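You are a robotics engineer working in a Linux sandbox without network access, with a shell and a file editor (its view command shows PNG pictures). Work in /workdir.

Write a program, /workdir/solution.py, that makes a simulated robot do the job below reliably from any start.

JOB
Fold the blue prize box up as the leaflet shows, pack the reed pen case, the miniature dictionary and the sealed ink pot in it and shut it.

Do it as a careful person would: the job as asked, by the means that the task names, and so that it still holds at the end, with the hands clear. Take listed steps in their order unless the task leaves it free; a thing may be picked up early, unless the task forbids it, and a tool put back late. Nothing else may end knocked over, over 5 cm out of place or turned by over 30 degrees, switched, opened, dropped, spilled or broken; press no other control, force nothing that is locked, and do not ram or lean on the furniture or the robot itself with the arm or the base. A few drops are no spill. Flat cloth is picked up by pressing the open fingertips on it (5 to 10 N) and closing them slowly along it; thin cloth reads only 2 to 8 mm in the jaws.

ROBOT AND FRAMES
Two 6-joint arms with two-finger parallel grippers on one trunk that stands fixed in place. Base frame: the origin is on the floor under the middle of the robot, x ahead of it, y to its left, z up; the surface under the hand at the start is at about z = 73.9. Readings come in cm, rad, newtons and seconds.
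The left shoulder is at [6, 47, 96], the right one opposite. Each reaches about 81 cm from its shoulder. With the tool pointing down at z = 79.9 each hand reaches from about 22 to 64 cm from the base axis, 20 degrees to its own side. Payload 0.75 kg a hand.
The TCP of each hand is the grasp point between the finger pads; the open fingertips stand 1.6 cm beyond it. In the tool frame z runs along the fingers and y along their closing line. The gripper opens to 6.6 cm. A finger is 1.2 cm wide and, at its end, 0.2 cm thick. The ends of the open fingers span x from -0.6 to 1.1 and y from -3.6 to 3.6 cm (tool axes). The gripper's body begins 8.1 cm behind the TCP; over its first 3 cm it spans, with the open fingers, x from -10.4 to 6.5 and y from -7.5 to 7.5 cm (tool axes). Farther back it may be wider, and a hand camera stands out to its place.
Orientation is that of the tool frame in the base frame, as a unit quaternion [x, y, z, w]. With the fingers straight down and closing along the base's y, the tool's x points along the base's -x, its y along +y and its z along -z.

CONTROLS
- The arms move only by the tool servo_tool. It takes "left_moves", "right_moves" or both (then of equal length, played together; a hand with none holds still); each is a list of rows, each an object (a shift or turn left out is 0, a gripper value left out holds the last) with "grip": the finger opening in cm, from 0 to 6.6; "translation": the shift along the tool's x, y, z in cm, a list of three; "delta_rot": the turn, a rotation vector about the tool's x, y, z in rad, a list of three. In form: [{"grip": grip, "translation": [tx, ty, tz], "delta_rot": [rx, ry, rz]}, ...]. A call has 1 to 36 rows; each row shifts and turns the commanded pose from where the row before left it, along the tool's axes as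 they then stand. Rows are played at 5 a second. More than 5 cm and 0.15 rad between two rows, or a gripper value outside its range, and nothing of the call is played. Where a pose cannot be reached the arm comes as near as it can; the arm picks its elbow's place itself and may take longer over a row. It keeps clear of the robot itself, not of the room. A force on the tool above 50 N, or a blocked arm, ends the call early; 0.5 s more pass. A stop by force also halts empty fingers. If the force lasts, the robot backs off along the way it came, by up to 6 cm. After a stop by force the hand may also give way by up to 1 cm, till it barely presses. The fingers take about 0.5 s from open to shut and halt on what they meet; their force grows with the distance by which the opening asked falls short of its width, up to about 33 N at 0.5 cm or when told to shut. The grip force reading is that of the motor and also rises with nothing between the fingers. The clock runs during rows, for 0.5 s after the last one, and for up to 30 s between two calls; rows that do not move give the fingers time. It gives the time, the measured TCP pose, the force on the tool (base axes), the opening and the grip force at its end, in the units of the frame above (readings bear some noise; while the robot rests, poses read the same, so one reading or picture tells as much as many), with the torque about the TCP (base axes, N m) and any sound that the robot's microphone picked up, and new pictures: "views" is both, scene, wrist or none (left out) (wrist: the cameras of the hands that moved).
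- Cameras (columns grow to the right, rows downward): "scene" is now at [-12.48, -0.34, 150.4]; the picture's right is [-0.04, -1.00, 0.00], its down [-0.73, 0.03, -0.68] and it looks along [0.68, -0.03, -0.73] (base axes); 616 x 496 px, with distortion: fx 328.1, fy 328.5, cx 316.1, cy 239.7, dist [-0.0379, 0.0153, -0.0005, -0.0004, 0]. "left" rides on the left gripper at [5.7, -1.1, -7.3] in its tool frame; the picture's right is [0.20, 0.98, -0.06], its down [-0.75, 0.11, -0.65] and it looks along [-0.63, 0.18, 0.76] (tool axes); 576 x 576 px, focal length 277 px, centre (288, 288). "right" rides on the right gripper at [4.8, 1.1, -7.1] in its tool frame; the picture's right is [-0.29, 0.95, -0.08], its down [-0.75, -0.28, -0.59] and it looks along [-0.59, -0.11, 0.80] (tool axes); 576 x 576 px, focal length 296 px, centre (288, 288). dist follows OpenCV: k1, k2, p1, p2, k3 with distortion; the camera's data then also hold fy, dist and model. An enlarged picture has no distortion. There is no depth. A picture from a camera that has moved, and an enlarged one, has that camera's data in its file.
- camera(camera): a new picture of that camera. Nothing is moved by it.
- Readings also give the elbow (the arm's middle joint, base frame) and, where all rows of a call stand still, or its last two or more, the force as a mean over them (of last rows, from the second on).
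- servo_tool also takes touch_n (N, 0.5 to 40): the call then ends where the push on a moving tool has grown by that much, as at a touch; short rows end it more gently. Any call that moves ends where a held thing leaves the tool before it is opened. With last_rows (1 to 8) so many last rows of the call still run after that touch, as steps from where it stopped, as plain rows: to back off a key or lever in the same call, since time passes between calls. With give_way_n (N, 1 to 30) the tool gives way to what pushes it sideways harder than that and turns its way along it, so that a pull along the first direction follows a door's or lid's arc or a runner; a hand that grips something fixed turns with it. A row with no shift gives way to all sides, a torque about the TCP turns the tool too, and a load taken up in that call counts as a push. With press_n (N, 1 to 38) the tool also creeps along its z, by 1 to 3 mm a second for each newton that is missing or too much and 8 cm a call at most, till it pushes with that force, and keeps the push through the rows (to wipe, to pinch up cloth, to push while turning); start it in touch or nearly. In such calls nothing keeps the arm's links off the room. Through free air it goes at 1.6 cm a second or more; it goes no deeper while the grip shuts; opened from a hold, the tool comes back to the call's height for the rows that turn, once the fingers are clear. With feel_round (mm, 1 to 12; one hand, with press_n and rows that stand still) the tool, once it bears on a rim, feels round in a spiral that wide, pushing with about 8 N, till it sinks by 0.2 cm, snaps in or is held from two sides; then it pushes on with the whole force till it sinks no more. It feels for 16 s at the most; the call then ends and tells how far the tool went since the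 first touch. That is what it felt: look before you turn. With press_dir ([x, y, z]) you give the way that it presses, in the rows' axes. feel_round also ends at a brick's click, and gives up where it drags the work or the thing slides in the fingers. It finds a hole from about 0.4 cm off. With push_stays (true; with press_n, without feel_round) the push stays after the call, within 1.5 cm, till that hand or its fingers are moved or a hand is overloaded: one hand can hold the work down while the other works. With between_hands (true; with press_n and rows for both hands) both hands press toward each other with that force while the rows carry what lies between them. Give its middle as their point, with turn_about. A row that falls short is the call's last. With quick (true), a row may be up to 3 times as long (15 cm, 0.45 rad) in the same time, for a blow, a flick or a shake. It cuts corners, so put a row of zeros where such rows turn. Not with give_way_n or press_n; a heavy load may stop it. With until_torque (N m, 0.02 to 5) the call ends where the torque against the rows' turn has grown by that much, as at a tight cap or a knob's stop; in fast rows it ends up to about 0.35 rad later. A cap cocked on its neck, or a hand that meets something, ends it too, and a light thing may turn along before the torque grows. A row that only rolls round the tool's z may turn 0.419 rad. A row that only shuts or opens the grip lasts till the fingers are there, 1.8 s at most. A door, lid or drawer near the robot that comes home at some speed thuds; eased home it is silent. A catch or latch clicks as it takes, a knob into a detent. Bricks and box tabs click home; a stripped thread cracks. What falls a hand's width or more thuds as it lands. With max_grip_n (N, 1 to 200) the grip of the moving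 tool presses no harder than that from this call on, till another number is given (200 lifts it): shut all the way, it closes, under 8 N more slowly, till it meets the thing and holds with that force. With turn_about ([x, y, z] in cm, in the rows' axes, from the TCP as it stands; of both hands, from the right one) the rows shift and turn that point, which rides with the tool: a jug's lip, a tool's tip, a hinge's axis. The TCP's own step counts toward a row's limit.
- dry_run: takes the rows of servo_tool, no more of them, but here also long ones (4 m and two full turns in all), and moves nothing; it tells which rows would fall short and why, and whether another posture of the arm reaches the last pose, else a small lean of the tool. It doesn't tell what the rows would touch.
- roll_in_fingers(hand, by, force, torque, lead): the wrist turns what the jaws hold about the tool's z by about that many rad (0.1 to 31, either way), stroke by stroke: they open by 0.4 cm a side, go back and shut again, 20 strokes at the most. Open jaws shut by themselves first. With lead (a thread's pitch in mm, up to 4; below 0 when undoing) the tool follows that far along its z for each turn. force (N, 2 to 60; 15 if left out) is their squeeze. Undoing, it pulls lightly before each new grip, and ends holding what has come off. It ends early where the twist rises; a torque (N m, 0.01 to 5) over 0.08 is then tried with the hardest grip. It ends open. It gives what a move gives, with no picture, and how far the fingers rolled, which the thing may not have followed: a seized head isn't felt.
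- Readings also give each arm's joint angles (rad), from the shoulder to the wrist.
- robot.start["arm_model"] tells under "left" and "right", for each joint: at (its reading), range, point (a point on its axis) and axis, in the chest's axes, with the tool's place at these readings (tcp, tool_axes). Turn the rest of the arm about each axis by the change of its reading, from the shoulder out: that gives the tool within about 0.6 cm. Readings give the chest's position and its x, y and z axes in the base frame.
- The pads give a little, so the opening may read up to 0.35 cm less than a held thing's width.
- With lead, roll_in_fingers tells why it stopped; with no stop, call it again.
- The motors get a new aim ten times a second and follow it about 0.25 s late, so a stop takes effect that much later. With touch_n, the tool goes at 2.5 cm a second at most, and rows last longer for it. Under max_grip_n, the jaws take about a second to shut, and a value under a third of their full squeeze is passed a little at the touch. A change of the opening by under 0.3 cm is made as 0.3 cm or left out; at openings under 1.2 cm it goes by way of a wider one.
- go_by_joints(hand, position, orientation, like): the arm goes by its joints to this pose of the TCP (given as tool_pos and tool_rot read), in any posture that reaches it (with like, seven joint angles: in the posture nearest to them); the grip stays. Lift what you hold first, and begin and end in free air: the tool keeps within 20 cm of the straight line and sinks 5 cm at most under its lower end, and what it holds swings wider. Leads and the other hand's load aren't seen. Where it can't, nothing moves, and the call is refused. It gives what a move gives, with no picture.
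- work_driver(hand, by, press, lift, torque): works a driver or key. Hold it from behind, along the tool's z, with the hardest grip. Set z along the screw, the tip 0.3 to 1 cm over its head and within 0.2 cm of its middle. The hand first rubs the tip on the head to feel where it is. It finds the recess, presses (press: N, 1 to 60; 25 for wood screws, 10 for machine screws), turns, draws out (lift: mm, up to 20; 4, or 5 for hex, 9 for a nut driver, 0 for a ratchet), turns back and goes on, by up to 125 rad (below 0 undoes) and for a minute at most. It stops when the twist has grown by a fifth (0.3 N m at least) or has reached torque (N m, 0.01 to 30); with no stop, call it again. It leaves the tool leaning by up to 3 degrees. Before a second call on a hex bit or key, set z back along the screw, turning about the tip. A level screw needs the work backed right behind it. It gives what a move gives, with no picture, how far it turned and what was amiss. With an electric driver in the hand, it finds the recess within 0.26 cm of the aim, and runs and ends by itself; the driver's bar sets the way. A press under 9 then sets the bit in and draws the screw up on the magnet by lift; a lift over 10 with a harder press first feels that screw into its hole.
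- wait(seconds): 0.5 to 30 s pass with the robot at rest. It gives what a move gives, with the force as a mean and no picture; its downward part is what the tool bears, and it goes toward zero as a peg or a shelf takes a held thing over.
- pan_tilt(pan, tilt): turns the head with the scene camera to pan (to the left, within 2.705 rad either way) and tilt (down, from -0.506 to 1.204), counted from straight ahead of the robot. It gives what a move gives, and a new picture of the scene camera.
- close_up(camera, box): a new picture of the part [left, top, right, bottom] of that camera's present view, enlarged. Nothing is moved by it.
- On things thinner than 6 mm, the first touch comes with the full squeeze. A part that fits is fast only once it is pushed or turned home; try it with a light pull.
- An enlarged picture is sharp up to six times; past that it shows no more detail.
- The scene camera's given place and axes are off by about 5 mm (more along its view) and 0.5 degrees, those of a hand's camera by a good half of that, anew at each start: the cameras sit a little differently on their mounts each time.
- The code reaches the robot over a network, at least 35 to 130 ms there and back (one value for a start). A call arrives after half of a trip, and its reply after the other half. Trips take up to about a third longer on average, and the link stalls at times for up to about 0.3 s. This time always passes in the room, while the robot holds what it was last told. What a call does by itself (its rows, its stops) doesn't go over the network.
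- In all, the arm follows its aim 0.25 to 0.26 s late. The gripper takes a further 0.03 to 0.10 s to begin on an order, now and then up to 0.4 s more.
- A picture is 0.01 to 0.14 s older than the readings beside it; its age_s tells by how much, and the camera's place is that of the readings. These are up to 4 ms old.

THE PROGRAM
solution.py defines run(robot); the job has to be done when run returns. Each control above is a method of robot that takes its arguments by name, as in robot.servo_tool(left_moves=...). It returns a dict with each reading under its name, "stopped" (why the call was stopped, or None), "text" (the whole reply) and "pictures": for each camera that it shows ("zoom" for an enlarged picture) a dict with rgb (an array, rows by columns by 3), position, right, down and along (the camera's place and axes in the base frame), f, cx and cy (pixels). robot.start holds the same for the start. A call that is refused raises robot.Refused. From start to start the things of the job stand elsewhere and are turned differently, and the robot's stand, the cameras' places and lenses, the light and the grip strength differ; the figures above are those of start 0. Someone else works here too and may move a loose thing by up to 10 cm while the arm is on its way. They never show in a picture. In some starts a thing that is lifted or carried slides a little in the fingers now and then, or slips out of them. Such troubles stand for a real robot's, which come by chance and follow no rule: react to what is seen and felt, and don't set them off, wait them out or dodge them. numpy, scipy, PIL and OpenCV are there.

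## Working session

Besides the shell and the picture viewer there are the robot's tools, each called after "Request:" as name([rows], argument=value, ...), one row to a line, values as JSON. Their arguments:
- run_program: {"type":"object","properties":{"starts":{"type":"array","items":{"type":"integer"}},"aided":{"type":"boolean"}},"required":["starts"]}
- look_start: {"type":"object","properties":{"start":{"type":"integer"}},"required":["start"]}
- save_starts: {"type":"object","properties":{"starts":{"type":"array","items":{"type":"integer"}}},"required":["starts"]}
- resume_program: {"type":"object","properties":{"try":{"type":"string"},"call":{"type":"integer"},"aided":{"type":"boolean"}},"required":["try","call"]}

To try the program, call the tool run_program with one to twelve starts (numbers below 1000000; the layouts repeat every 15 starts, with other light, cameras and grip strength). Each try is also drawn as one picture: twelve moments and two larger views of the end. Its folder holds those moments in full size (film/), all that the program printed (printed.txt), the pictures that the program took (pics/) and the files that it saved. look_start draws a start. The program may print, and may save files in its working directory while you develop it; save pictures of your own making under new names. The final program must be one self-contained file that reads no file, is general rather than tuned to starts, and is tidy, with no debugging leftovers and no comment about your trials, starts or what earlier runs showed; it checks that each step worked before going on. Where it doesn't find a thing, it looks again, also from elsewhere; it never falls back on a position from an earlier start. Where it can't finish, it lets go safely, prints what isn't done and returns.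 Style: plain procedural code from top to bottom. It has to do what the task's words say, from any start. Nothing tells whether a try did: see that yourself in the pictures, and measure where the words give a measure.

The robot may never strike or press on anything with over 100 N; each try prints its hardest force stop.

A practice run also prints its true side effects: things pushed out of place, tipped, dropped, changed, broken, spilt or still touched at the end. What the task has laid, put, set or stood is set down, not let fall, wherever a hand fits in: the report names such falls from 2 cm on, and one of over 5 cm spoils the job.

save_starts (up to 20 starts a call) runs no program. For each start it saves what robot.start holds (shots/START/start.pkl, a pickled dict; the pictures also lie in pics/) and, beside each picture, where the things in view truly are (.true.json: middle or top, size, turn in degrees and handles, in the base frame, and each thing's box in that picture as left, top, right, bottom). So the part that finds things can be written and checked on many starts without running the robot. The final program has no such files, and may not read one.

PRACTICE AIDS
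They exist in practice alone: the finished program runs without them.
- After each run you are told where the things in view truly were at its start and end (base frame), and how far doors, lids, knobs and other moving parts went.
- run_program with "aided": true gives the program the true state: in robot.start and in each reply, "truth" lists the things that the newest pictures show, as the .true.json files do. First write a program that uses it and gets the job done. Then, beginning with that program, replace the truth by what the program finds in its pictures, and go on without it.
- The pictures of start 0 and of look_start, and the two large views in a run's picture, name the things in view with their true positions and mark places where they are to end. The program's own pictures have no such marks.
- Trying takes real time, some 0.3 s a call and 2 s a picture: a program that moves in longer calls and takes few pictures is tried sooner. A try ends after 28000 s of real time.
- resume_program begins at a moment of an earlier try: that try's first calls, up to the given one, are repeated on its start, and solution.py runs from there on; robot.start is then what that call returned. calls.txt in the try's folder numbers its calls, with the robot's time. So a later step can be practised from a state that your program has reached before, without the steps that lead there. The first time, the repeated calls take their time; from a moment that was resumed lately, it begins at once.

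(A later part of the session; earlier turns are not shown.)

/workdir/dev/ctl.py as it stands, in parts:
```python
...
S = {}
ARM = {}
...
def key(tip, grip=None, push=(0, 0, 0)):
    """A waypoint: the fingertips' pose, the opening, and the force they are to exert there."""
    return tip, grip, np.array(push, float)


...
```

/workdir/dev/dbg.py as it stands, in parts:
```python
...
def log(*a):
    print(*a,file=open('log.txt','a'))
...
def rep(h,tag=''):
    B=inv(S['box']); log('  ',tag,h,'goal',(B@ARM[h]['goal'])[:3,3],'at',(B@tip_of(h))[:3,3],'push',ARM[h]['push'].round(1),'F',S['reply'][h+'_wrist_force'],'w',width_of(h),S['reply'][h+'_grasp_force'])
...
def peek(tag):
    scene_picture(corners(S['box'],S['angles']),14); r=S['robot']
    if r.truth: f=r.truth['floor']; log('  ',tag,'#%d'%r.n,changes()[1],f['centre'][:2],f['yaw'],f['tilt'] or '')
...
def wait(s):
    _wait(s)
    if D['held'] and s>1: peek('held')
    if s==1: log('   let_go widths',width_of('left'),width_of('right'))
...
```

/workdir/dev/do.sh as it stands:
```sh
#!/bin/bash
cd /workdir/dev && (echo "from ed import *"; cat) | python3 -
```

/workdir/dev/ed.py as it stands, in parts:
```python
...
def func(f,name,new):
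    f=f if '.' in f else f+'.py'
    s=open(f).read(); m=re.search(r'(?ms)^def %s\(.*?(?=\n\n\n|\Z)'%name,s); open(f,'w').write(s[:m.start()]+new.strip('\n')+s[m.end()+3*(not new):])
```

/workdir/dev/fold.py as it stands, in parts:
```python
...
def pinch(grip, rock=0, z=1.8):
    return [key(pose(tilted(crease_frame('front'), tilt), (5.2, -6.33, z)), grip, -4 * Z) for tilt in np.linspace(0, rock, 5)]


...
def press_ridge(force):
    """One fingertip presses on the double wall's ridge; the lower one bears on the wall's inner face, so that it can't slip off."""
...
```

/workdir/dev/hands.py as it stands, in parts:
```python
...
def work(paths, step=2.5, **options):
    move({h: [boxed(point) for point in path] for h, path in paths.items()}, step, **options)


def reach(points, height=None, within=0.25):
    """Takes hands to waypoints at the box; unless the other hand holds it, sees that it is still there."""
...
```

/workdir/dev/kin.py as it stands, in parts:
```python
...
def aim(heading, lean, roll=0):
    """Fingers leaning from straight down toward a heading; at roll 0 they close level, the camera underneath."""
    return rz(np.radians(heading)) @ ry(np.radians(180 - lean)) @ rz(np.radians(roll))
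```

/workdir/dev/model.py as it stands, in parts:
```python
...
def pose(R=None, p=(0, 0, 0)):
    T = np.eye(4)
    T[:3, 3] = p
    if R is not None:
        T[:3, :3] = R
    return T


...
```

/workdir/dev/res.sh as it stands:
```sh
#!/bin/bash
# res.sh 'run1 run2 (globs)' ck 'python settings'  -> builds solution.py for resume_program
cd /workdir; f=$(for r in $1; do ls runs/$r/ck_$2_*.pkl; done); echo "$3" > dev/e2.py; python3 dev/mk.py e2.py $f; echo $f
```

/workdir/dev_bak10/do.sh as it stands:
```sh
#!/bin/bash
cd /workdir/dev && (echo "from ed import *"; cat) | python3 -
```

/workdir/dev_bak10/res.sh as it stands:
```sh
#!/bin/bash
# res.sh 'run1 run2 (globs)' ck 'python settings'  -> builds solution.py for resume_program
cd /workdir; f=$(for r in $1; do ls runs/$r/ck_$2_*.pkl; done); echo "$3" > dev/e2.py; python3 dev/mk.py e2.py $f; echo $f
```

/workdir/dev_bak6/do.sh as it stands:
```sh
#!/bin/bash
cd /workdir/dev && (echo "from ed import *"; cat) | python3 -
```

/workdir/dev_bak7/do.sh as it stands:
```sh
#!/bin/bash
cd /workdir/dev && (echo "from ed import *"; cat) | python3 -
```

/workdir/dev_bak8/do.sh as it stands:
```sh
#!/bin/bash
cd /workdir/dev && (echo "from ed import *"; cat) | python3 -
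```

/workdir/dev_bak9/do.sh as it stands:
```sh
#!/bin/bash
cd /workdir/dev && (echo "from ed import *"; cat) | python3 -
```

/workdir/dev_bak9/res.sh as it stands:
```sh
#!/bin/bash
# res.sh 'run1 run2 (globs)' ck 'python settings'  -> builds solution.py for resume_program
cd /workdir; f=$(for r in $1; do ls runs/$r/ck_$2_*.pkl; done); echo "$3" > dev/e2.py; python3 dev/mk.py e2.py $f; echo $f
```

```bash
cd /workdir && cat $(ls -d runs/*/ | tail -1)log.txt | sed 's/  */ /g; s/\[ /[/g' | cut -c1-150
```

```text
== 17 raise_front #228 t411 real 307
 #229 right goal [0. -12.94 8. ] at [0.08 -13.23 7.88] push [0. 0. 0.] F [-3.5, -2.0, 1.2] w 6.6 0.1
 look #230 d0.0 s0.87 (39.9 -9.0 0.8) far=85 far_be=147 far_fe=87 near=83 near_be=87 near_fe=86 
 #231 right goal [-0. -12.94 1.19] at [0.05 -13.19 1.23] push [0. 0. 0.] F [2.2, 0.1, 2.3] w 6.6 0.1
 #232 right goal [-0. -12.94 1.19] at [-0.03 -13.01 1.03] push [0. 0. 0.] F [5.1, 3.2, -3.5] w 6.6 0.0
 #233 right goal [-0. -12.94 1.19] at [-0.06 -12.88 1.14] push [0. 0. 0.] F [4.7, 1.5, -3.4] w 6.6 0.0
 look #234 d0.0 s0.85 (39.9 -9.0 0.8) far_be=87 
 #235 right goal [0. -12.44 0.14] at [-0.28 -13.06 0.1 ] push [0. 0. -28.] F [5.4, -0.7, 32.5] w 6.19 0.0
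 #236 right goal [0. -12.45 0.09] at [-0.27 -13.02 0.05] push [0. 0. -28.] F [-3.6, -7.7, 29.4] w 6.21 0.1
 #237 right goal [0. -12.45 0.04] at [-0.29 -13.05 0.01] push [0. 0. -28.] F [-5.2, -6.8, 30.6] w 6.21 0.0
 #238 right goal [0. -12.46 -0.01] at [-0.29 -12.97 -0. ] push [0. 0. -28.] F [-7.4, -9.6, 29.4] w 6.11 0.1
 #239 right goal [0. -12.46 0.1 ] at [-0.27 -12.88 0.08] push [0. 0. -28.] F [-7.4, -7.5, 28.2] w 5.88 20.2
 #240 right goal [0. -12.42 0.71] at [-0.26 -12.78 0.62] push [0. 0. -28.] F [-12.8, -12.9, 31.8] w 5.8 20.3
 #241 right goal [0. -12.35 1. ] at [-0.24 -12.67 0.91] push [0. 0. -27.] F [-15.1, -14.8, 33.8] w 5.72 20.3
 #242 right goal [0. -12.23 1.32] at [-0.26 -12.52 1.24] push [0. 0. -24.] F [-18.1, -17.3, 34.4] w 5.62 11.9
 #243 right goal [0. -11.74 2.08] at [-0.25 -11.81 1.84] push [0. 0. -19.] F [-20.5, -18.7, 35.1] w 5.02 9.2
 #244 right goal [-0.25 -11.81 1.84] at [-0.08 -11.78 2.07] push [0. 0. 0.] F [-0.5, -2.7, -2.9] w 5.38 0.0
 #245 right goal [-0.08 -11.78 4. ] at [-0.11 -11.89 3.78] push [0. 0. 0.] F [4.2, 4.6, -4.3] w 5.38 0.1
 #246 right goal [-3. -20. 11.] at [-3.22 -20.03 10.97] push [0. 0. 0.] F [7.2, 2.8, -1.0] w 5.38 0.0
 look #247 d0.0 s0.77 (39.9 -9.0 0.8) inner=28 EST top 24/1 inner 0/28
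 look #248 d0.0 s0.77 (39.9 -9.0 0.8) EST top 24/1 inner 0/28
 #249 left goal [0. 2.2 8. ] at [0.13 2.15 7.87] push [0. 0. 0.] F [-4.1, 6.3, 2.5] w 0.0 16.0
 look #250 d0.0 s0.74 (39.9 -9.0 0.8) EST top 24/1 inner 0/28
 #251 left goal [0. 2.2 1.5] at [-0.07 2.03 1.47] push [0. 0. 0.] F [-4.5, 5.9, 2.8] w 0.0 15.9
 look #252 d0.0 s0.73 (39.9 -9.0 0.8) EST top 24/1 inner 0/28
 #253 left goal [0. 2.2 0.35] at [-0.21 2.15 0.18] push [0. 0. -22.] F [12.1, -17.4, 17.2] w 0.0 16.1
 look #254 d0.0 s0.74 (39.9 -9.0 0.8) EST top 24/1 inner 0/28
 #255 right goal [0. -14.32 3.03] at [-0.11 -14.02 3.17] push [0. 0. 0.] F [-5.1, -1.5, 3.2] w 6.58 0.1
 #256 right goal [0. -14.32 3.03] at [0.11 -14.25 2.95] push [0. 0. 0.] F [6.4, 1.6, -5.7] w 6.58 0.1
 #257 right goal [0. -2.52 7.6 ] at [-0.13 -2.31 7.76] push [-0. 2. -2.2] F [-5.7, -4.4, 5.1] w 2.96 0.1
 held #259 far_fe=89 front=86 inner=58 near_fe=89 top=11 [38.9, -9.5] 0.0 
 #260 right goal [0. -8.5 8.58] at [-0.21 -8.01 8.88] push [-0. 2.7 1.2] F [5.1, 2.9, -3.5] w 5.62 0.1
 #261 right goal [-3. -20. 11.] at [-2.96 -19.9 11.02] push [0. 0. 0.] F [1.5, 0.6, 1.8] w 5.62 0.0
 look #262 d0.1 s0.78 (39.8 -8.9 1.0) far_fe=87 front=49 inner=32 near_fe=86 top=2 EST front 45/49 top 25/2 inner 12/32
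== 18 roll_front #262 t480 real 365
 #263 right goal [5.2 -14.66 3.65] at [4.93 -14.57 3.56] push [0. 0. 0.] F [-5.8, -1.7, 2.0] w 4.6 0.0
 #264 right goal [5.2 -14.66 3.65] at [5.22 -14.6 3.58] push [0. 0. 0.] F [-4.8, -1.6, 3.2] w 4.6 0.0
 #265 right goal [5.2 -5.97 3.53] at [5.12 -5.71 3.54] push [-0. 0. -3.6] F [-5.7, -0.6, 7.1] w 4.71 2.0
 #266 right goal [5.2 -6.15 1.66] at [5.16 -5.89 2.11] push [0. 0. -4.] F [-4.8, -3.5, 10.7] w 1.9 9.3
 CHECK 267 {'hands': -0.1}
 #267 right goal [5.2 -6.33 2.11] at [5.16 -6.12 2.01] push [0. 0. -4.] F [-4.6, -3.3, 4.8] w 1.43 13.1
 #268 right goal [5.2 -6.33 1.8 ] at [5.02 -6.28 1.33] push [0. 0. -4.] F [-0.3, -0.6, 6.7] w 1.09 19.6
 #269 right goal [5.2 -6.33 1.8 ] at [5. -6.15 1.24] push [0. 0. -4.] F [3.2, 3.9, 2.9] w 1.46 2.9
 #270 left goal [-3. 28. 11.] at [-2.96 28.05 11.06] push [0. 0. 0.] F [4.6, -3.2, -2.3] w 0.0 15.5
 #271 right goal [5.2 -6.33 1.8 ] at [5.03 -6.97 0.95] push [0. 0. -4.] F [-7.8, -9.3, 3.2] w 1.48 4.6
 look #272 d0.8 s0.71 (39.5 -4.3 0.1) far=87 far_fe=90 front=90 inner=122 near=87 near_fe=90 top=47 
 #273 left goal [-5.7 -5.2 5.6] at [-5.46 -4.79 5.48] push [0. 0. 0.] F [-2.1, 5.0, 2.1] w 2.0 0.0
 #274 left goal [-5.7 -5.2 5.6] at [-5.66 -5.1 5.39] push [0. 0. 0.] F [-4.0, 10.4, 1.1] w 2.0 0.0
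 #275 left goal [-5.7 -5.2 5.6] at [-5.64 -5.22 5.76] push [0. 0. 0.] F [2.2, -3.2, -3.0] w 2.0 0.1
 #276 left goal [-5.7 -5.2 5.6] at [-5.66 -5.23 5.66] push [0. 0. 0.] F [-3.9, 10.1, 0.7] w 2.0 0.1
 CHECK 277 {'left slab': -0.5}
 #277 left goal [-5.7 -5.75 4.2 ] at [-5.91 -5.66 4.14] push [0. -5. -29.] F [3.3, -4.4, 28.2] w 2.39 7.9
 #278 right goal [5.2 -6.33 1.8 ] at [4.75 -6.49 0.97] push [0. 0. -4.] F [5.0, 7.2, 0.1] w 0.83 20.1
 [279 522s] heard: click, click
 #279 right goal [5.2 -6.33 1.8 ] at [4.75 -6.49 0.99] push [0. 0. -4.] F [-1.2, 0.1, -0.4] w 0.86 19.9
 #280 right goal [5.2 -6.33 1.8 ] at [4.75 -6.49 0.99] push [0. 0. -4.] F [0.3, 0.6, -0.1] w 1.35 0.1
 held #282 inner=98 top=81 [38.4, -5.0] 0.0 
 #283 left goal [-5.7 -5.2 7. ] at [-5.79 -5.43 7.05] push [0. 0. 0.] F [4.2, -12.0, -2.1] w 2.03 0.1
 #284 right goal [5.2 -6.33 1.8 ] at [4.75 -6.49 0.99] push [0. 0. -4.] F [-0.3, -0.3, -0.5] w 6.58 0.0
 #285 left goal [-3. 28. 11.] at [-3.29 27.6 11.09] push [0. 0. 0.] F [6.1, -4.5, -1.5] w 2.03 0.2
 #285 right goal [-3. -20. 11.] at [-3.05 -19.9 11.16] push [0. 0. 0.] F [7.1, 3.1, -1.5] w 6.58 0.2
 look #286 d0.3 s0.71 (39.3 -4.4 1.0) EST near 83/89
```

```bash
cd /workdir && grep -h "right goal.* w 0\.[5-9]" runs/0[789]*/log.txt runs/1*/log.txt | awk '{print $NF}' | sort -n | awk '{printf "%d ",$1}' | tr ' ' '\n' | uniq -c | tr '\n' ';' | sed 's/  */ /g'; echo
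dev/do.sh <<'E'
func('fold','press_ridge','''def press_ridge(force):
    """One fingertip presses on the double wall's ridge; the lower one bears on the wall's inner face, so that it can't slip off."""
    def at(v, z, share=0, outward=0):
        return key(pose(aim(-20, 28, -90), (-5.5, v, z)), 2 - 0.4 * (share > 0.6), -share * force * Z - outward * Y)

    clicks = S['clicks']
    reach({'left': at(-5.2, 5.6)}, within=0.15)
    work({'left': [at(-5.2, 4.6), at(-5.7, 4.6, 0, 2), *(at(-5.7, 4.2, share, 3) for share in (0.2, 0.4, 0.6, 0.8, 0.9, 1))]}, 0.3)
    for _ in range(4):
        if S['clicks'] == clicks:
            work({'right': pinch(1.4) + pinch(0)})
    work({'right': pinch(1.4)})
    wait(7)
    work({'left': [at(-5.7, 4.2, share, 3 * share) for share in (0.7, 0.4, 0)] + [at(-5.2, 7)]})
''')
sub('fold',"""        S['tries']['inner'] += 1
        press_ridge(min(26 + 3 * S['tries']['inner'], 35))""","""        S['tries']['inner'] += 1
        press_ridge((30, 36, 40)[S['tries']['inner'] % 3])""")
E
dev/res.sh "125_start105 123_start102 116_start95" 17 "D.update(rec=True,held=True,maxfail=3,steps=1,trace=lambda n:1)"
```

```text
 1 15; 1 17; 1 19; 1 20; 3 22; 1 26; 1 31; 3 32; 1 33;
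runs/125_start105/ck_17_262.pkl runs/123_start102/ck_17_272.pkl runs/116_start95/ck_17_332.pkl
```

Request:
resume_program(try="125_start105", call=262, aided=true)

```text
start 105: the program ran to its end; ended at 691 s after 93 calls; force stops 1, the hardest at 50 N; side effects: none; picture: runs/126_start105/film.png
truly, at the start (base frame, cm): blue prize box middle [42.5, -12.3, 74.0], turned 2.0 degrees; reed pen case middle [42.8, 24.4, 75.0], turned -2.0 degrees; blue prize box inside top [42.5, -12.2, 74.2], turned 2.0 degrees; miniature dictionary middle [56.5, -37.8, 75.1], turned -62.0 degrees; sealed ink pot middle [36.2, -35.0, 75.5], turned -133.0 degrees; blue prize box inner wall middle [43.0, -26.1, 74.0], turned to 0.0 degrees (shut 90.0, open 0.0); blue prize box wall top middle [42.9, -23.6, 74.0], turned to -0.0 degrees (shut 90.0, open 0.0); blue prize box left front ear middle [32.0, -21.7, 74.0], turned to -0.0 degrees (shut 90.0, open 0.0); blue prize box front wall middle [42.8, -21.2, 74.0], turned to -0.0 degrees (shut 90.0, open 0.0); blue prize box left back ear middle [31.4, -3.9, 74.0], turned to 0.0 degrees (shut 90.0, open 0.0); blue prize box left lid wing middle [32.1, 4.7, 74.0], turned to 0.0 degrees (shut 90.0, open 0.0); blue prize box left side middle [31.7, -12.7, 74.0], turned to 0.0 degrees (shut 90.0, open 0.0); blue prize box right front ear middle [53.6, -21.0, 74.0], turned to -0.0 degrees (shut 90.0, open 0.0); blue prize box back wall middle [42.2, -3.5, 74.0], turned to -0.0 degrees (shut 90.0, open 0.0); blue prize box lid middle [41.9, 4.8, 74.0], turned to -0.0 degrees (shut 90.0, open 0.0); blue prize box lid flap middle [41.7, 12.6, 74.0], turned to 0.0 degrees (shut 90.0, open 0.0)
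truly, at the end (base frame, cm): blue prize box middle [38.7, -4.6, 74.0], turned 0.0 degrees; reed pen case middle [43.2, 30.2, 75.0], turned -1.0 degrees; blue prize box inside top [38.7, -4.4, 74.2], turned 0.0 degrees; miniature dictionary middle [56.5, -37.8, 75.1], turned -62.0 degrees; sealed ink pot middle [40.2, -38.0, 75.5], turned 179.0 degrees; blue prize box lid flap middle [38.8, 20.4, 74.0], turned to 0.1 degrees (shut 90.0, open 0.0); blue prize box wall top middle [38.7, -13.9, 77.8], turned to 39.5 degrees (shut 90.0, open 0.0); blue prize box inner wall middle [38.7, -11.8, 78.6], turned to 74.3 degrees (shut 90.0, open 0.0); blue prize box front wall middle [38.7, -12.6, 75.7], turned to 52.5 degrees (shut 90.0, open 0.0); blue prize box lid middle [38.8, 12.5, 74.0], turned to 0.1 degrees (shut 90.0, open 0.0); blue prize box left front ear middle [32.7, -11.1, 76.3], turned to 86.0 degrees (shut 90.0, open 0.0); blue prize box left lid wing middle [29.0, 12.8, 74.0], turned to 0.0 degrees (shut 90.0, open 0.0); blue prize box right lid wing middle [48.6, 12.8, 74.0], turned to 0.0 degrees (shut 90.0, open 0.0); blue prize box left side middle [30.0, -4.6, 76.2], turned to 87.5 degrees (shut 90.0, open 0.0); blue prize box back wall middle [38.7, 4.2, 74.0], turned to -0.0 degrees (shut 90.0, open 0.0); blue prize box left back ear middle [32.4, 1.9, 76.3], turned to 86.4 degrees (shut 90.0, open 0.0)
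truly, parts that move: blue prize box inner wall turns from 90 (shut) to 0 (open) degrees: 0 at the start, 0 to 125.2 on the way, 74.3 at the end; blue prize box wall top turns from 90 (shut) to 0 (open) degrees: -0 at the start, -0 to 70.5 on the way, 39.5 at the end; blue prize box left front ear turns from 90 (shut) to 0 (open) degrees: -0 at the start, -0 to 93.2 on the way, 86 at the end; blue prize box front wall turns from 90 (shut) to 0 (open) degrees: -0 at the start, -0.1 to 90.8 on the way, 52.5 at the end; blue prize box left back ear turns from 90 (shut) to 0 (open) degrees: 0 at the start, 0 to 86.8 on the way, 86.4 at the end; blue prize box left lid wing turns from 90 (shut) to 0 (open) degrees: 0 at the start, 0 to 0 on the way, 0 at the end; blue prize box left side turns from 90 (shut) to 0 (open) degrees: 0 at the start, 0 to 89.9 on the way, 87.5 at the end; blue prize box right front ear turns from 90 (shut) to 0 (open) degrees: -0 at the start, -0 to 102.6 on the way, 86.8 at the end
failed roll_front  288
roll front: stopped in row 13 (left hand): the force on the tool passed its limit at 50 N (the readings are from after the stop); the commanded pose is now the measured one
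failed roll_front  354
```

```bash
cd /workdir && cat $(ls -d runs/*/ | tail -1)log.txt | sed 's/  */ /g; s/\[ /[/g' | cut -c1-150 | tail -22
```

```text
 #336 right goal [5.2 -6.33 1.8 ] at [5.29 -6.63 1.3 ] push [0. 0. -4.] F [-7.7, -9.1, 2.2] w 1.38 1.5
 look #337 d0.6 s0.80 (39.7 -3.9 0.5) far=88 far_fe=90 front=90 inner=116 near=89 near_fe=90 top=55 
 CHECK 338 {'hands': -0.2}
 #338 left goal [-5.5 -5.2 5.6] at [-5.04 -4.74 5.28] push [0. 0. 0.] F [-3.6, 10.3, 1.6] w 2.0 0.1
 #339 left goal [-5.5 -5.2 5.6] at [-5.08 -4.96 5.32] push [0. 0. 0.] F [-1.0, 4.8, 1.9] w 2.0 0.0
 #340 left goal [-5.5 -5.2 5.6] at [-5.43 -5.08 5.88] push [0. 0. 0.] F [0.8, -1.9, -4.5] w 2.0 0.0
 #341 left goal [-5.5 -5.2 5.6] at [-5.41 -5.55 5.92] push [0. 0. 0.] F [-1.9, 6.9, 2.1] w 2.0 0.1
 #342 left goal [-5.5 -5.2 5.6] at [-5.54 -5.34 5.62] push [0. 0. 0.] F [-2.9, 11.0, 0.9] w 2.0 0.0
 #343 left goal [-5.5 -5.7 4.2] at [-5.22 -5.5 4.15] push [0. -3. -30.] F [6.3, -17.1, 30.1] w 2.08 9.7
 #344 right goal [5.2 -6.33 1.8 ] at [4.8 -6.27 1.25] push [0. 0. -4.] F [-9.2, -7.0, 3.1] w 1.17 19.8
 #345 right goal [5.2 -6.33 1.8 ] at [4.8 -6.27 1.23] push [0. 0. -4.] F [-1.5, -0.9, 0.5] w 1.17 19.5
 #346 right goal [5.2 -6.33 1.8 ] at [4.79 -6.28 1.23] push [0. 0. -4.] F [-0.7, -1.6, 0.2] w 1.2 19.7
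 #347 right goal [5.2 -6.33 1.8 ] at [4.78 -6.29 1.22] push [0. 0. -4.] F [-1.1, -1.7, -0.2] w 1.2 19.9
 #348 right goal [5.2 -6.33 1.8 ] at [4.76 -6.3 1.22] push [0. 0. -4.] F [-3.9, -1.8, 0.0] w 1.4 0.1
 held #350 inner=103 top=70 [38.6, -4.5] 0.0 
 #351 left goal [-5.5 -5.2 7. ] at [-5.54 -5.43 7.28] push [0. 0. 0.] F [4.2, -11.6, -2.1] w 1.98 0.1
 #352 right goal [5.2 -6.33 1.8 ] at [4.74 -6.31 1.23] push [0. 0. -4.] F [-0.1, 0.2, -0.1] w 6.58 0.0
 #353 left goal [-3. 28. 11.] at [-2.74 27.95 11.14] push [0. 0. 0.] F [6.2, -2.6, -1.2] w 1.98 0.1
 #353 right goal [-3. -20. 11.] at [-2.87 -19.89 11.04] push [0. 0. 0.] F [7.0, 4.4, -1.5] w 6.58 0.1
 look #354 d0.1 s0.87 (39.6 -4.0 0.6) far_fe=87 front=52 inner=74 near=88 near_fe=86 top=40 EST top 49/40 inner 66/74 far_fe 95/87
 FAILED roll_front 
 failed #355 [38.7, -4.6] 0.0 
```

```bash
cd /workdir && cat runs/126_start105/log.txt | sed 's/  */ /g; s/\[ /[/g; s/ push \[0. 0. -4.\]//; s/goal \[5.2 -6.33 1.8 \] //' | grep -v "push \[0. 0. 0.\]" | cut -c1-130 | head -48
```

```text
== 18 roll_front #262 t480 real 60
 #265 right goal [5.2 -5.97 3.53] at [5.2 -5.68 3.65] push [-0. 0. -3.6] F [-4.9, -0.8, 7.3] w 4.71 2.1
 #266 right goal [5.2 -6.15 1.66] at [5.21 -5.84 2.13] F [-3.0, -1.2, 11.7] w 1.95 9.5
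 CHECK 267 {'hands': -0.1}
 #267 right goal [5.2 -6.33 2.13] at [5.19 -6.06 2.05] F [-3.8, -1.7, 4.2] w 1.56 13.7
 #268 right at [5.02 -6.27 1.48] F [-2.2, -1.1, 7.0] w 1.12 20.0
 #269 right at [5.05 -6.16 1.33] F [1.3, 2.2, 3.5] w 1.4 4.1
 #271 right at [5. -7. 1.07] F [-8.2, -10.5, 4.2] w 1.46 4.7
 look #272 d0.8 s0.73 (39.3 -4.3 0.5) far=87 far_be=87 far_fe=90 front=90 inner=122 near=87 near_be=87 near_fe=90 top=47 
 CHECK 273 {'hands': -0.1}
 CHECK 276 {'left slab': -0.6}
 [276 516s] stopped in row 13 (right hand): the held thing left the tool; the commanded pose is now the measured one
 #277 left goal [-5.5 -5.7 4.2] at [-5.63 -5.47 4.18] push [0. -3. -36.] F [4.9, -7.3, 31.7] w 2.08 8.6
 #278 right at [5.09 -6.39 1.57] F [4.0, 3.3, -4.5] w 1.12 20.4
 #279 right at [5.08 -6.41 1.58] F [-0.9, -1.8, -0.5] w 1.12 20.0
 #280 right at [5.07 -6.4 1.58] F [-1.2, -2.4, -0.2] w 1.12 19.6
 #281 right at [5.07 -6.41 1.57] F [-1.2, -2.4, -0.4] w 1.14 20.2
 #282 right at [5.07 -6.41 1.57] F [-1.1, 0.0, 0.0] w 1.43 0.1
 held #284 inner=102 top=70 [38.3, -5.0] 0.0 
 #286 right at [5.04 -6.38 1.57] F [-0.9, -0.7, -1.1] w 6.55 0.1
 look #288 d0.2 s0.77 (39.4 -4.2 1.2) far_fe=87 front=52 inner=73 near_fe=86 top=40 EST top 46/40 inner 68/73
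 FAILED roll_front 
== 18 roll_front #288 t549 real 144
 look #289 d0.0 s0.76 (39.4 -4.2 1.2) 
 look #291 d0.0 s0.75 (39.4 -4.2 1.2) far=85 
 look #295 d0.0 s0.73 (39.4 -4.2 1.2) 
 #296 left goal [0. 2.2 0.35] at [-0.18 2.23 0.13] push [0. 0. -22.] F [3.5, -3.7, 24.4] w 0.0 15.6
 look #297 d0.0 s0.72 (39.4 -4.2 1.2) 
 #300 right goal [5.2 -7.2 3.24] at [5.03 -7.22 3.06] push [-0. 0. -3.6] F [-6.1, -5.1, 5.0] w 4.58 0.1
 #301 right goal [5.2 -6.15 1.66] at [5.28 -5.67 3.19] F [-13.3, -11.7, 19.8] w 3.17 18.6
 #302 right goal [5.2 -6.33 3.19] at [5.27 -5.72 3.41] F [-3.6, -1.7, 4.3] w 3.15 18.7
 #303 right at [5.03 -5.63 2.09] F [-2.1, 0.4, 8.1] w 2.47 20.0
 #304 right at [5. -5.85 2.3 ] F [5.6, 7.7, 2.3] w 2.0 19.9
 #305 right at [5.06 -6.36 1.78] F [-8.7, -8.5, 5.9] w 0.99 19.2
 #306 right at [4.95 -6.32 1.74] F [0.3, 0.8, -0.1] w 1.33 1.9
 #308 right at [5.27 -6.74 1.59] F [-6.4, -9.3, 6.4] w 1.43 3.5
 look #309 d0.7 s0.71 (39.5 -4.1 1.2) far=89 far_fe=90 front=91 inner=116 near=89 near_fe=90 top=53 EST near 83/89
 CHECK 310 {'hands': -0.2}
 CHECK 315 {'left slab': -0.2}
 [315 600s] stopped in row 13 (left hand): the force on the tool passed its limit at 50 N (the readings are from after the
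 ERROR roll_front stopped in row 13 (left hand): the force on the tool passed its limit at 50 N (the readings are from after the s
 let_go widths 2.24 1.35
 look #320 d0.9 s0.89 (39.8 -5.0 1.6) far_fe=87 front=52 inner=73 near=88 near_fe=86 top=35 EST top 44/35 inner 67/73 far 86/89? f
== 18 roll_front #320 t612 real 215
 look #321 d0.0 s0.86 (39.8 -5.0 1.6) EST far_fe 95/87
 look #323 d0.0 s0.85 (39.8 -5.0 1.6) far=86 EST far_fe 95/87
 look #325 d0.0 s0.84 (39.8 -5.0 1.6) EST far_fe 95/87
 #326 left goal [-0. 2.2 0.35] at [-0.15 2.08 0.16] push [0. 0. -22.] F [8.3, -11.0, 18.7] w 0.0 15.8
```

```bash
cd /workdir
dev/do.sh <<'E'
func('fold','press_ridge','''def press_ridge(force):
    """One fingertip presses on the double wall's ridge; the lower one bears on the wall's inner face, so that it can't slip off."""
    def at(v, z, share=0, outward=0):
        return key(pose(aim(-20, 28, -90), (-5.7, v, z)), 2 - 0.4 * (share > 0.6), -share * force * Z - outward * Y)

    def press(*shares):
        work({'left': [at(-5.7, 4.2, share, 3) for share in shares]}, 0.3)

    clicks = S['clicks']
    reach({'left': at(-5.2, 5.6)}, within=0.2)
    work({'left': [at(-5.2, 4.6), at(-5.7, 4.6, 0, 2)]}, 0.3)
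    for s in (0.2,0.35,0.5,0.65,0.8,1):
        press(s); rep('right'); peek('p')
    for g in (14,10,7):
        work({'right': pinch(0)}, max_grip_n=g); peek('g')
    work({'right': pinch(1.4)}, max_grip_n=200)
    wait(7)
    press(0.7, 0.4, 0)
    work({'left': [at(-5.2, 7)]})
''')
sub('fold',"""        work({'right': pinch(1.3)})
""","")
sub('fold',"work({'right': pinch(1.3)}, 0.8","work({'right': pinch(0)}, 0.8")
sub('fold',"(30, 36, 40)","(30, 33, 36)")
E
dev/res.sh "125_start105 123_start102 116_start95" 17 "D.update(rec=True,held=True,maxfail=1,steps=1,trace=lambda n:1)"; cat > dev/tr.sh <<'E'
#!/bin/bash
cd /workdir; cat ${2:-$(ls -d runs/*/ | tail -1)}/log.txt | sed 's/  */ /g; s/\[ /[/g; s/ push \[0. 0. -4.\]//; s/goal \[[^]]*\] //' | grep -v "push \[0. 0. 0.\]" | cut -c1-130 | tail -${1:-40}
E
chmod +x dev/tr.sh
```

```text
runs/125_start105/ck_17_262.pkl runs/123_start102/ck_17_272.pkl runs/116_start95/ck_17_332.pkl
```

Request:
resume_program(try="125_start105", call=262, aided=true)

```text
start 105: the program ran to its end; ended at 544 s after 38 calls; force stops 0; side effects: none; picture: runs/127_start105/film.png
truly, at the start (base frame, cm): blue prize box middle [42.5, -12.3, 74.0], turned 2.0 degrees; reed pen case middle [42.8, 24.4, 75.0], turned -2.0 degrees; blue prize box inside top [42.5, -12.2, 74.2], turned 2.0 degrees; miniature dictionary middle [56.5, -37.8, 75.1], turned -62.0 degrees; sealed ink pot middle [36.2, -35.0, 75.5], turned -133.0 degrees; blue prize box inner wall middle [43.0, -26.1, 74.0], turned to 0.0 degrees (shut 90.0, open 0.0); blue prize box wall top middle [42.9, -23.6, 74.0], turned to -0.0 degrees (shut 90.0, open 0.0); blue prize box left front ear middle [32.0, -21.7, 74.0], turned to -0.0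 degrees (shut 90.0, open 0.0); blue prize box front wall middle [42.8, -21.2, 74.0], turned to -0.0 degrees (shut 90.0, open 0.0); blue prize box left back ear middle [31.4, -3.9, 74.0], turned to 0.0 degrees (shut 90.0, open 0.0); blue prize box left lid wing middle [32.1, 4.7, 74.0], turned to 0.0 degrees (shut 90.0, open 0.0); blue prize box left side middle [31.7, -12.7, 74.0], turned to 0.0 degrees (shut 90.0, open 0.0); blue prize box right front ear middle [53.6, -21.0, 74.0], turned to -0.0 degrees (shut 90.0, open 0.0); blue prize box back wall middle [42.2, -3.5, 74.0], turned to -0.0 degrees (shut 90.0, open 0.0); blue prize box lid middle [41.9, 4.8, 74.0], turned to -0.0 degrees (shut 90.0, open 0.0); blue prize box lid flap middle [41.7, 12.6, 74.0], turned to 0.0 degrees (shut 90.0, open 0.0)
truly, at the end (base frame, cm): blue prize box middle [38.2, -5.2, 74.0], turned 3.0 degrees; reed pen case middle [43.2, 30.2, 75.0], turned -1.0 degrees; blue prize box inside top [38.2, -5.0, 74.2], turned 3.0 degrees; miniature dictionary middle [56.5, -37.8, 75.1], turned -62.0 degrees; sealed ink pot middle [40.2, -38.0, 75.5], turned 179.0 degrees; blue prize box lid flap middle [37.0, 19.8, 74.0], turned to 0.1 degrees (shut 90.0, open 0.0); blue prize box wall top middle [38.6, -11.5, 78.3], turned to 86.4 degrees (shut 90.0, open 0.0); blue prize box lid middle [37.4, 11.9, 74.0], turned to 0.1 degrees (shut 90.0, open 0.0); blue prize box front wall middle [38.6, -11.9, 76.2], turned to 89.3 degrees (shut 90.0, open 0.0); blue prize box left front ear middle [32.6, -11.8, 76.2], turned to 89.5 degrees (shut 90.0, open 0.0); blue prize box inner wall middle [38.6, -11.2, 76.2], turned to 92.6 degrees (shut 90.0, open 0.0); blue prize box left lid wing middle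 [27.6, 11.7, 74.0], turned to 0.0 degrees (shut 90.0, open 0.0); blue prize box right front ear middle [44.5, -11.2, 76.2], turned to 89.5 degrees (shut 90.0, open 0.0); blue prize box right lid wing middle [47.1, 12.7, 74.0], turned to 0.0 degrees (shut 90.0, open 0.0); blue prize box left side middle [29.6, -5.6, 76.2], turned to 89.0 degrees (shut 90.0, open 0.0); blue prize box back wall middle [37.8, 3.6, 74.0], turned to -0.1 degrees (shut 90.0, open 0.0)
truly, parts that move: blue prize box inner wall turns from 90 (shut) to 0 (open) degrees: 0 at the start, 0 to 124.4 on the way, 92.6 at the end; blue prize box wall top turns from 90 (shut) to 0 (open) degrees: -0 at the start, -0 to 86.8 on the way, 86.4 at the end; blue prize box left front ear turns from 90 (shut) to 0 (open) degrees: -0 at the start, -0 to 90.3 on the way, 89.5 at the end; blue prize box front wall turns from 90 (shut) to 0 (open) degrees: -0 at the start, -0 to 90.8 on the way, 89.3 at the end; blue prize box left back ear turns from 90 (shut) to 0 (open) degrees: 0 at the start, 0 to 86.8 on the way, 86.7 at the end; blue prize box left lid wing turns from 90 (shut) to 0 (open) degrees: 0 at the start, 0 to 0 on the way, 0 at the end; blue prize box left side turns from 90 (shut) to 0 (open) degrees: 0 at the start, 0 to 89 on the way, 89 at the end; blue prize box right front ear turns from 90 (shut) to 0 (open) degrees: -0 at the start, -0 to 90.3 on the way, 89.5 at the end
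```

```bash
cd /workdir && dev/tr.sh 36
```

```text
 #268 right at [5.08 -6.25 1.5 ] F [-0.6, -0.1, 6.4] w 1.14 20.0
 #270 right at [5.32 -7.1 1.35] F [-7.0, -11.6, 6.8] w 0.83 20.0
 look #271 d0.7 s0.72 (39.5 -4.2 0.7) far=88 far_be=87 far_fe=90 front=91 inner=120 near=88 near_be=87 near_fe=90 top=59 
 CHECK 272 {'hands': -0.1}
 #274 left at [-5.69 -5.93 4.53] push [0. -2. 0.] F [-1.6, 5.9, 0.3] w 2.05 1.4
 #275 left at [-5.79 -6.01 4.26] push [0. -3. -6.6] F [1.6, 0.0, 15.0] w 2.11 2.0
 right at [5.06 -6.56 1.33] F [-6.3, -11.1, 7.6] w 0.83 20.5
 p #276 [38.4, -4.9] 1.0 
 #277 left at [-5.83 -5.98 4.24] push [0. -3. -11.5] F [0.7, 0.0, 18.0] w 2.18 3.8
 right at [5.06 -6.55 1.33] F [-4.5, -10.0, 5.7] w 0.83 20.3
 p #278 [38.4, -5.0] 1.0 
 #279 left at [-5.85 -5.97 4.24] push [0. -3. -16.5] F [2.2, -3.0, 18.4] w 2.24 4.5
 right at [5.05 -6.54 1.33] F [-5.4, -9.2, 6.4] w 0.83 20.3
 p #280 [38.4, -5.0] 1.0 
 CHECK 281 {'left slab': -0.1}
 #281 left at [-5.8 -6. 4.27] push [0. -3. -21.4] F [5.8, -8.6, 23.7] w 2.03 9.8
 right at [5.05 -6.52 1.33] F [-5.5, -9.6, 5.8] w 0.83 20.5
 p #282 [38.4, -4.9] 1.0 
 #283 left at [-5.83 -5.98 4.26] push [0. -3. -26.4] F [4.6, -5.6, 22.2] w 2.08 10.1
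 right at [5.04 -6.51 1.33] F [-5.8, -9.3, 5.9] w 0.83 19.7
 p #284 [38.4, -4.9] 1.0 
 #285 left at [-5.87 -5.94 4.19] push [0. -3. -33.] F [12.1, -25.4, 28.5] w 2.21 12.5
 right at [5.04 -6.51 1.33] F [-5.5, -9.0, 4.6] w 0.83 19.7
 p #286 inner=118 top=62 [38.4, -4.9] 1.0 
 #287 right at [5.01 -6.48 1.28] F [9.5, 9.5, -4.6] w 0.86 12.5
 g #288 inner=112 top=68 [38.4, -4.9] 1.0 
 #289 right at [5. -6.46 1.28] F [7.7, 8.6, -5.7] w 0.88 10.0
 g #290 inner=109 top=71 [38.4, -4.9] 1.0 
 #291 right at [4.98 -6.44 1.28] F [4.8, 5.6, -5.9] w 0.88 7.6
 g #292 inner=105 top=75 [38.4, -4.9] 1.0 
 [293 525s] heard: click, click
 #293 right at [4.97 -6.43 1.3 ] F [0.0, -0.1, 0.3] w 1.38 0.1
 held #295 inner=93 top=87 [38.3, -4.8] 1.0 
 #296 left at [-5.72 -6.3 4.51] push [0. -3. 0.] F [0.1, 0.1, -3.8] w 1.98 0.0
 #298 right at [4.98 -6.44 1.3 ] F [-0.6, -1.1, 0.3] w 6.6 0.1
 look #300 d0.9 s0.70 (39.1 -4.6 3.8) EST near 83/89
```

```bash
cd /workdir
dev/do.sh <<'E'
func('fold','press_ridge','''def press_ridge():
    """One fingertip presses on the double wall's ridge; the lower one bears on the wall's inner face, so that it can't slip off.

    The pinch brings the tabs over their slots only under a light press, and lets them sink only when it is eased."""
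    def at(v, z, force=0):
        return key(pose(aim(-20, 28, -90), (-5.7, v, z)), 1.6 if force > 18 else 2, -force * (Z + 0.1 * Y))

    def press(*forces):
        work({'left': [at(-5.7, 4.3, force) for force in forces]}, 0.3)

    reach({'left': at(-5.2, 5.6)}, within=0.2)
    work({'left': [at(-5.2, 4.6), at(-5.7, 4.6)]}, 0.3)
    clicks = S['clicks']
    for force in (31, 33, 34, 35):
        press(20 * ARM['left']['push'].any(), 9, 9)
        work({'right': pinch(0) * 3})
        press(16, 22, 27, force)
        work({'right': pinch(0) * 2}, max_grip_n=8)
        work({'right': pinch(1.4)}, max_grip_n=200)
        wait(7)
        if S['clicks'] > clicks:
            break
    press(22, 12, 0)
    work({'left': [at(-5.2, 7)]})
''')
sub('fold',"""        S['tries']['inner'] += 1
        press_ridge((30, 33, 36)[S['tries']['inner'] % 3])""","""        press_ridge()""")
E
grep -n "def roll_front" -A16 dev/fold.py
```

```text
270:def roll_front():
271-    """The right hand pinches the double wall shut and slides the box toward the left, which presses the tabs into the floor."""
272-    hold('left', 2.2, aim(-90, 40, -90))
273-    double_front()
274-    if flatten_front():
275-        aside('left')
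276-        S['box'] = on_table((WORK[0], -3.5))
277-        work({'right': pinch(0)}, 0.8, turn=0.04)
278-        look()
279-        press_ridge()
280-    work({'right': pinch(6.6)})
281-    if inspect(*SIDE)['front'] > 80 and S['clicks']:
282-        S['locked'] = dict.fromkeys(('front', 'top', 'inner', 'far', 'near', 'far_fe', 'near_fe'), 90)
283-        S['angles'].update(S['locked'])
284-    return bool(S['locked'])
285-
286-
```

```bash
cd /workdir && dev/do.sh <<'E'
sub('fold',"""    work({'left': [at(-5.2, 4.6), at(-5.7, 4.6)]}, 0.3)
    clicks = S['clicks']
    for force in (31, 33, 34, 35):
        press(20 * ARM['left']['push'].any(), 9, 9)
""","""    work({'left': [at(-5.2, 4.6), at(-5.7, 4.6), at(-5.7, 4.3, 9)]}, 0.3)
    for force in (31, 33, 34, 35):
""")
sub('fold',"""        if S['clicks'] > clicks:
            break
    press(22, 12, 0)
    work({'left': [at(-5.2, 7)]})""","""        press(22, 15, 9)
        if S['clicks']:
            break
    work({'left': [at(-5.7, 4.3), at(-5.2, 7)]})""")
E
cat > solution.py <<'E'
def run(robot):
    r=robot.start; o=robot.camera(camera='scene')
    for x in o['truth']:
        if x['name'] in('blue prize box','sealed ink pot'): print(x['name'],x['centre'],x.get('tilt'))
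    print(r['right_tool_pos'],r['right_tool_rot'],r['right_width'],r['right_wrist_force'])
    robot.camera(camera='right')
E
```

```text
(no output)
```

Request:
resume_program(try="122_start103", call=473, aided=true)

```text
start 103: the program ran to its end; ended at 1020 s after 2 calls; force stops 0; side effects: pz ink is still touched; picture: runs/128_start103/film.png
truly, at the start (base frame, cm): blue prize box middle [37.5, -15.6, 75.0], turned -1.0 degrees; reed pen case middle [50.6, 20.1, 76.0], turned -26.0 degrees; blue prize box inside top [37.5, -15.4, 75.2], turned -1.0 degrees; miniature dictionary middle [44.6, -38.6, 76.2], turned -111.0 degrees; sealed ink pot middle [32.5, -35.3, 76.7], turned -62.0 degrees; blue prize box left lid wing middle [28.0, 2.0, 75.0], turned to 0.0 degrees (shut 90.0, open 0.0); blue prize box left back ear middle [26.9, -6.6, 75.0], turned to 0.0 degrees (shut 90.0, open 0.0); blue prize box lid middle [37.8, 1.6, 75.0], turned to -0.0 degrees (shut 90.0, open 0.0); blue prize box back wall middle [37.7, -6.7, 75.0], turned to -0.0 degrees (shut 90.0, open 0.0); blue prize box lid flap middle [37.9, 9.4, 75.0], turned to 0.0 degrees (shut 90.0, open 0.0); blue prize box left side middle [26.7, -15.4, 75.0], turned to 0.0 degrees (shut 90.0, open 0.0); blue prize box right lid wing middle [47.6, 1.7, 75.0], turned to 0.0 degrees (shut 90.0, open 0.0); blue prize box inner wall middle [37.3, -29.3, 75.0], turned to 0.0 degrees (shut 90.0, open 0.0); blue prize box right back ear middle [48.5, -7.0, 75.0], turned to 0.0 degrees (shut 90.0, open 0.0); blue prize box wall top middle [37.3, -26.9, 75.0], turned to -0.0 degrees (shut 90.0, open 0.0); blue prize box front wall middle [37.4, -24.4, 75.0], turned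 to -0.0 degrees (shut 90.0, open 0.0)
truly, at the end (base frame, cm): blue prize box middle [38.4, 0.2, 75.0], turned 17.0 degrees; reed pen case middle [37.7, 4.5, 76.3], turned 16.0 degrees; blue prize box inside top [38.4, 0.4, 75.2], turned 17.0 degrees; miniature dictionary middle [36.4, -2.0, 76.5], turned -73.0 degrees; sealed ink pot middle [44.3, -7.4, 80.4], turned -86.0 degrees; blue prize box wall top middle [40.3, -5.9, 79.4], turned to 82.1 degrees (shut 90.0, open 0.0); blue prize box front wall middle [40.4, -6.2, 77.2], turned to 89.4 degrees (shut 90.0, open 0.0); blue prize box inner wall middle [40.2, -5.5, 77.3], turned to 96.8 degrees (shut 90.0, open 0.0); blue prize box left front ear middle [34.6, -7.6, 77.2], turned to 89.5 degrees (shut 90.0, open 0.0); blue prize box right side middle [46.7, 2.8, 77.2], turned to 88.8 degrees (shut 90.0, open 0.0); blue prize box left side middle [30.1, -2.4, 77.2], turned to 88.9 degrees (shut 90.0, open 0.0); blue prize box right back ear middle [42.5, 8.2, 77.2], turned to 87.0 degrees (shut 90.0, open 0.0); blue prize box back wall middle [36.0, 8.1, 76.5], turned to 42.5 degrees (shut 90.0, open 0.0); blue prize box left back ear middle [30.6, 4.5, 77.2], turned to 87.6 degrees (shut 90.0, open 0.0); blue prize box right lid wing middle [42.2, 15.5, 83.5], turned to 92.7 degrees (shut 90.0, open 0.0); blue prize box lid middle [34.2, 13.9, 82.1], turned to 0.1 degrees (shut 90.0, open 0.0)
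truly, parts that move: blue prize box left lid wing turns from 90 (shut) to 0 (open) degrees: 0 at the start, 0 to 153.9 on the way, 91.5 at the end; blue prize box left back ear turns from 90 (shut) to 0 (open) degrees: 0 at the start, -31.4 to 148.6 on the way, 87.6 at the end; blue prize box lid turns from 90 (shut) to 0 (open) degrees: -0 at the start, -0.9 to 9.1 on the way, 0.1 at the end; blue prize box back wall turns from 90 (shut) to 0 (open) degrees: -0 at the start, -0.4 to 50.6 on the way, 42.5 at the end; blue prize box lid flap turns from 90 (shut) to 0 (open) degrees: 0 at the start, -10.2 to 99.6 on the way, 57.8 at the end; blue prize box left side turns from 90 (shut) to 0 (open) degrees: 0 at the start, 0 to 147.3 on the way, 88.9 at the end; blue prize box right lid wing turns from 90 (shut) to 0 (open) degrees: 0 at the start, 0 to 155.9 on the way, 92.7 at the end; blue prize box inner wall turns from 90 (shut) to 0 (open) degrees: 0 at the start, 0 to 122.8 on the way, 96.8 at the end
blue prize box [38.4, 0.2, 75.0] 0
sealed ink pot [44.3, -7.4, 80.4] 2
[43.89, -7.52, 81.38] [-0.011, 0.995, 0.004, 0.103] 3.55 [-5.1, -7.2, 0.0]
```

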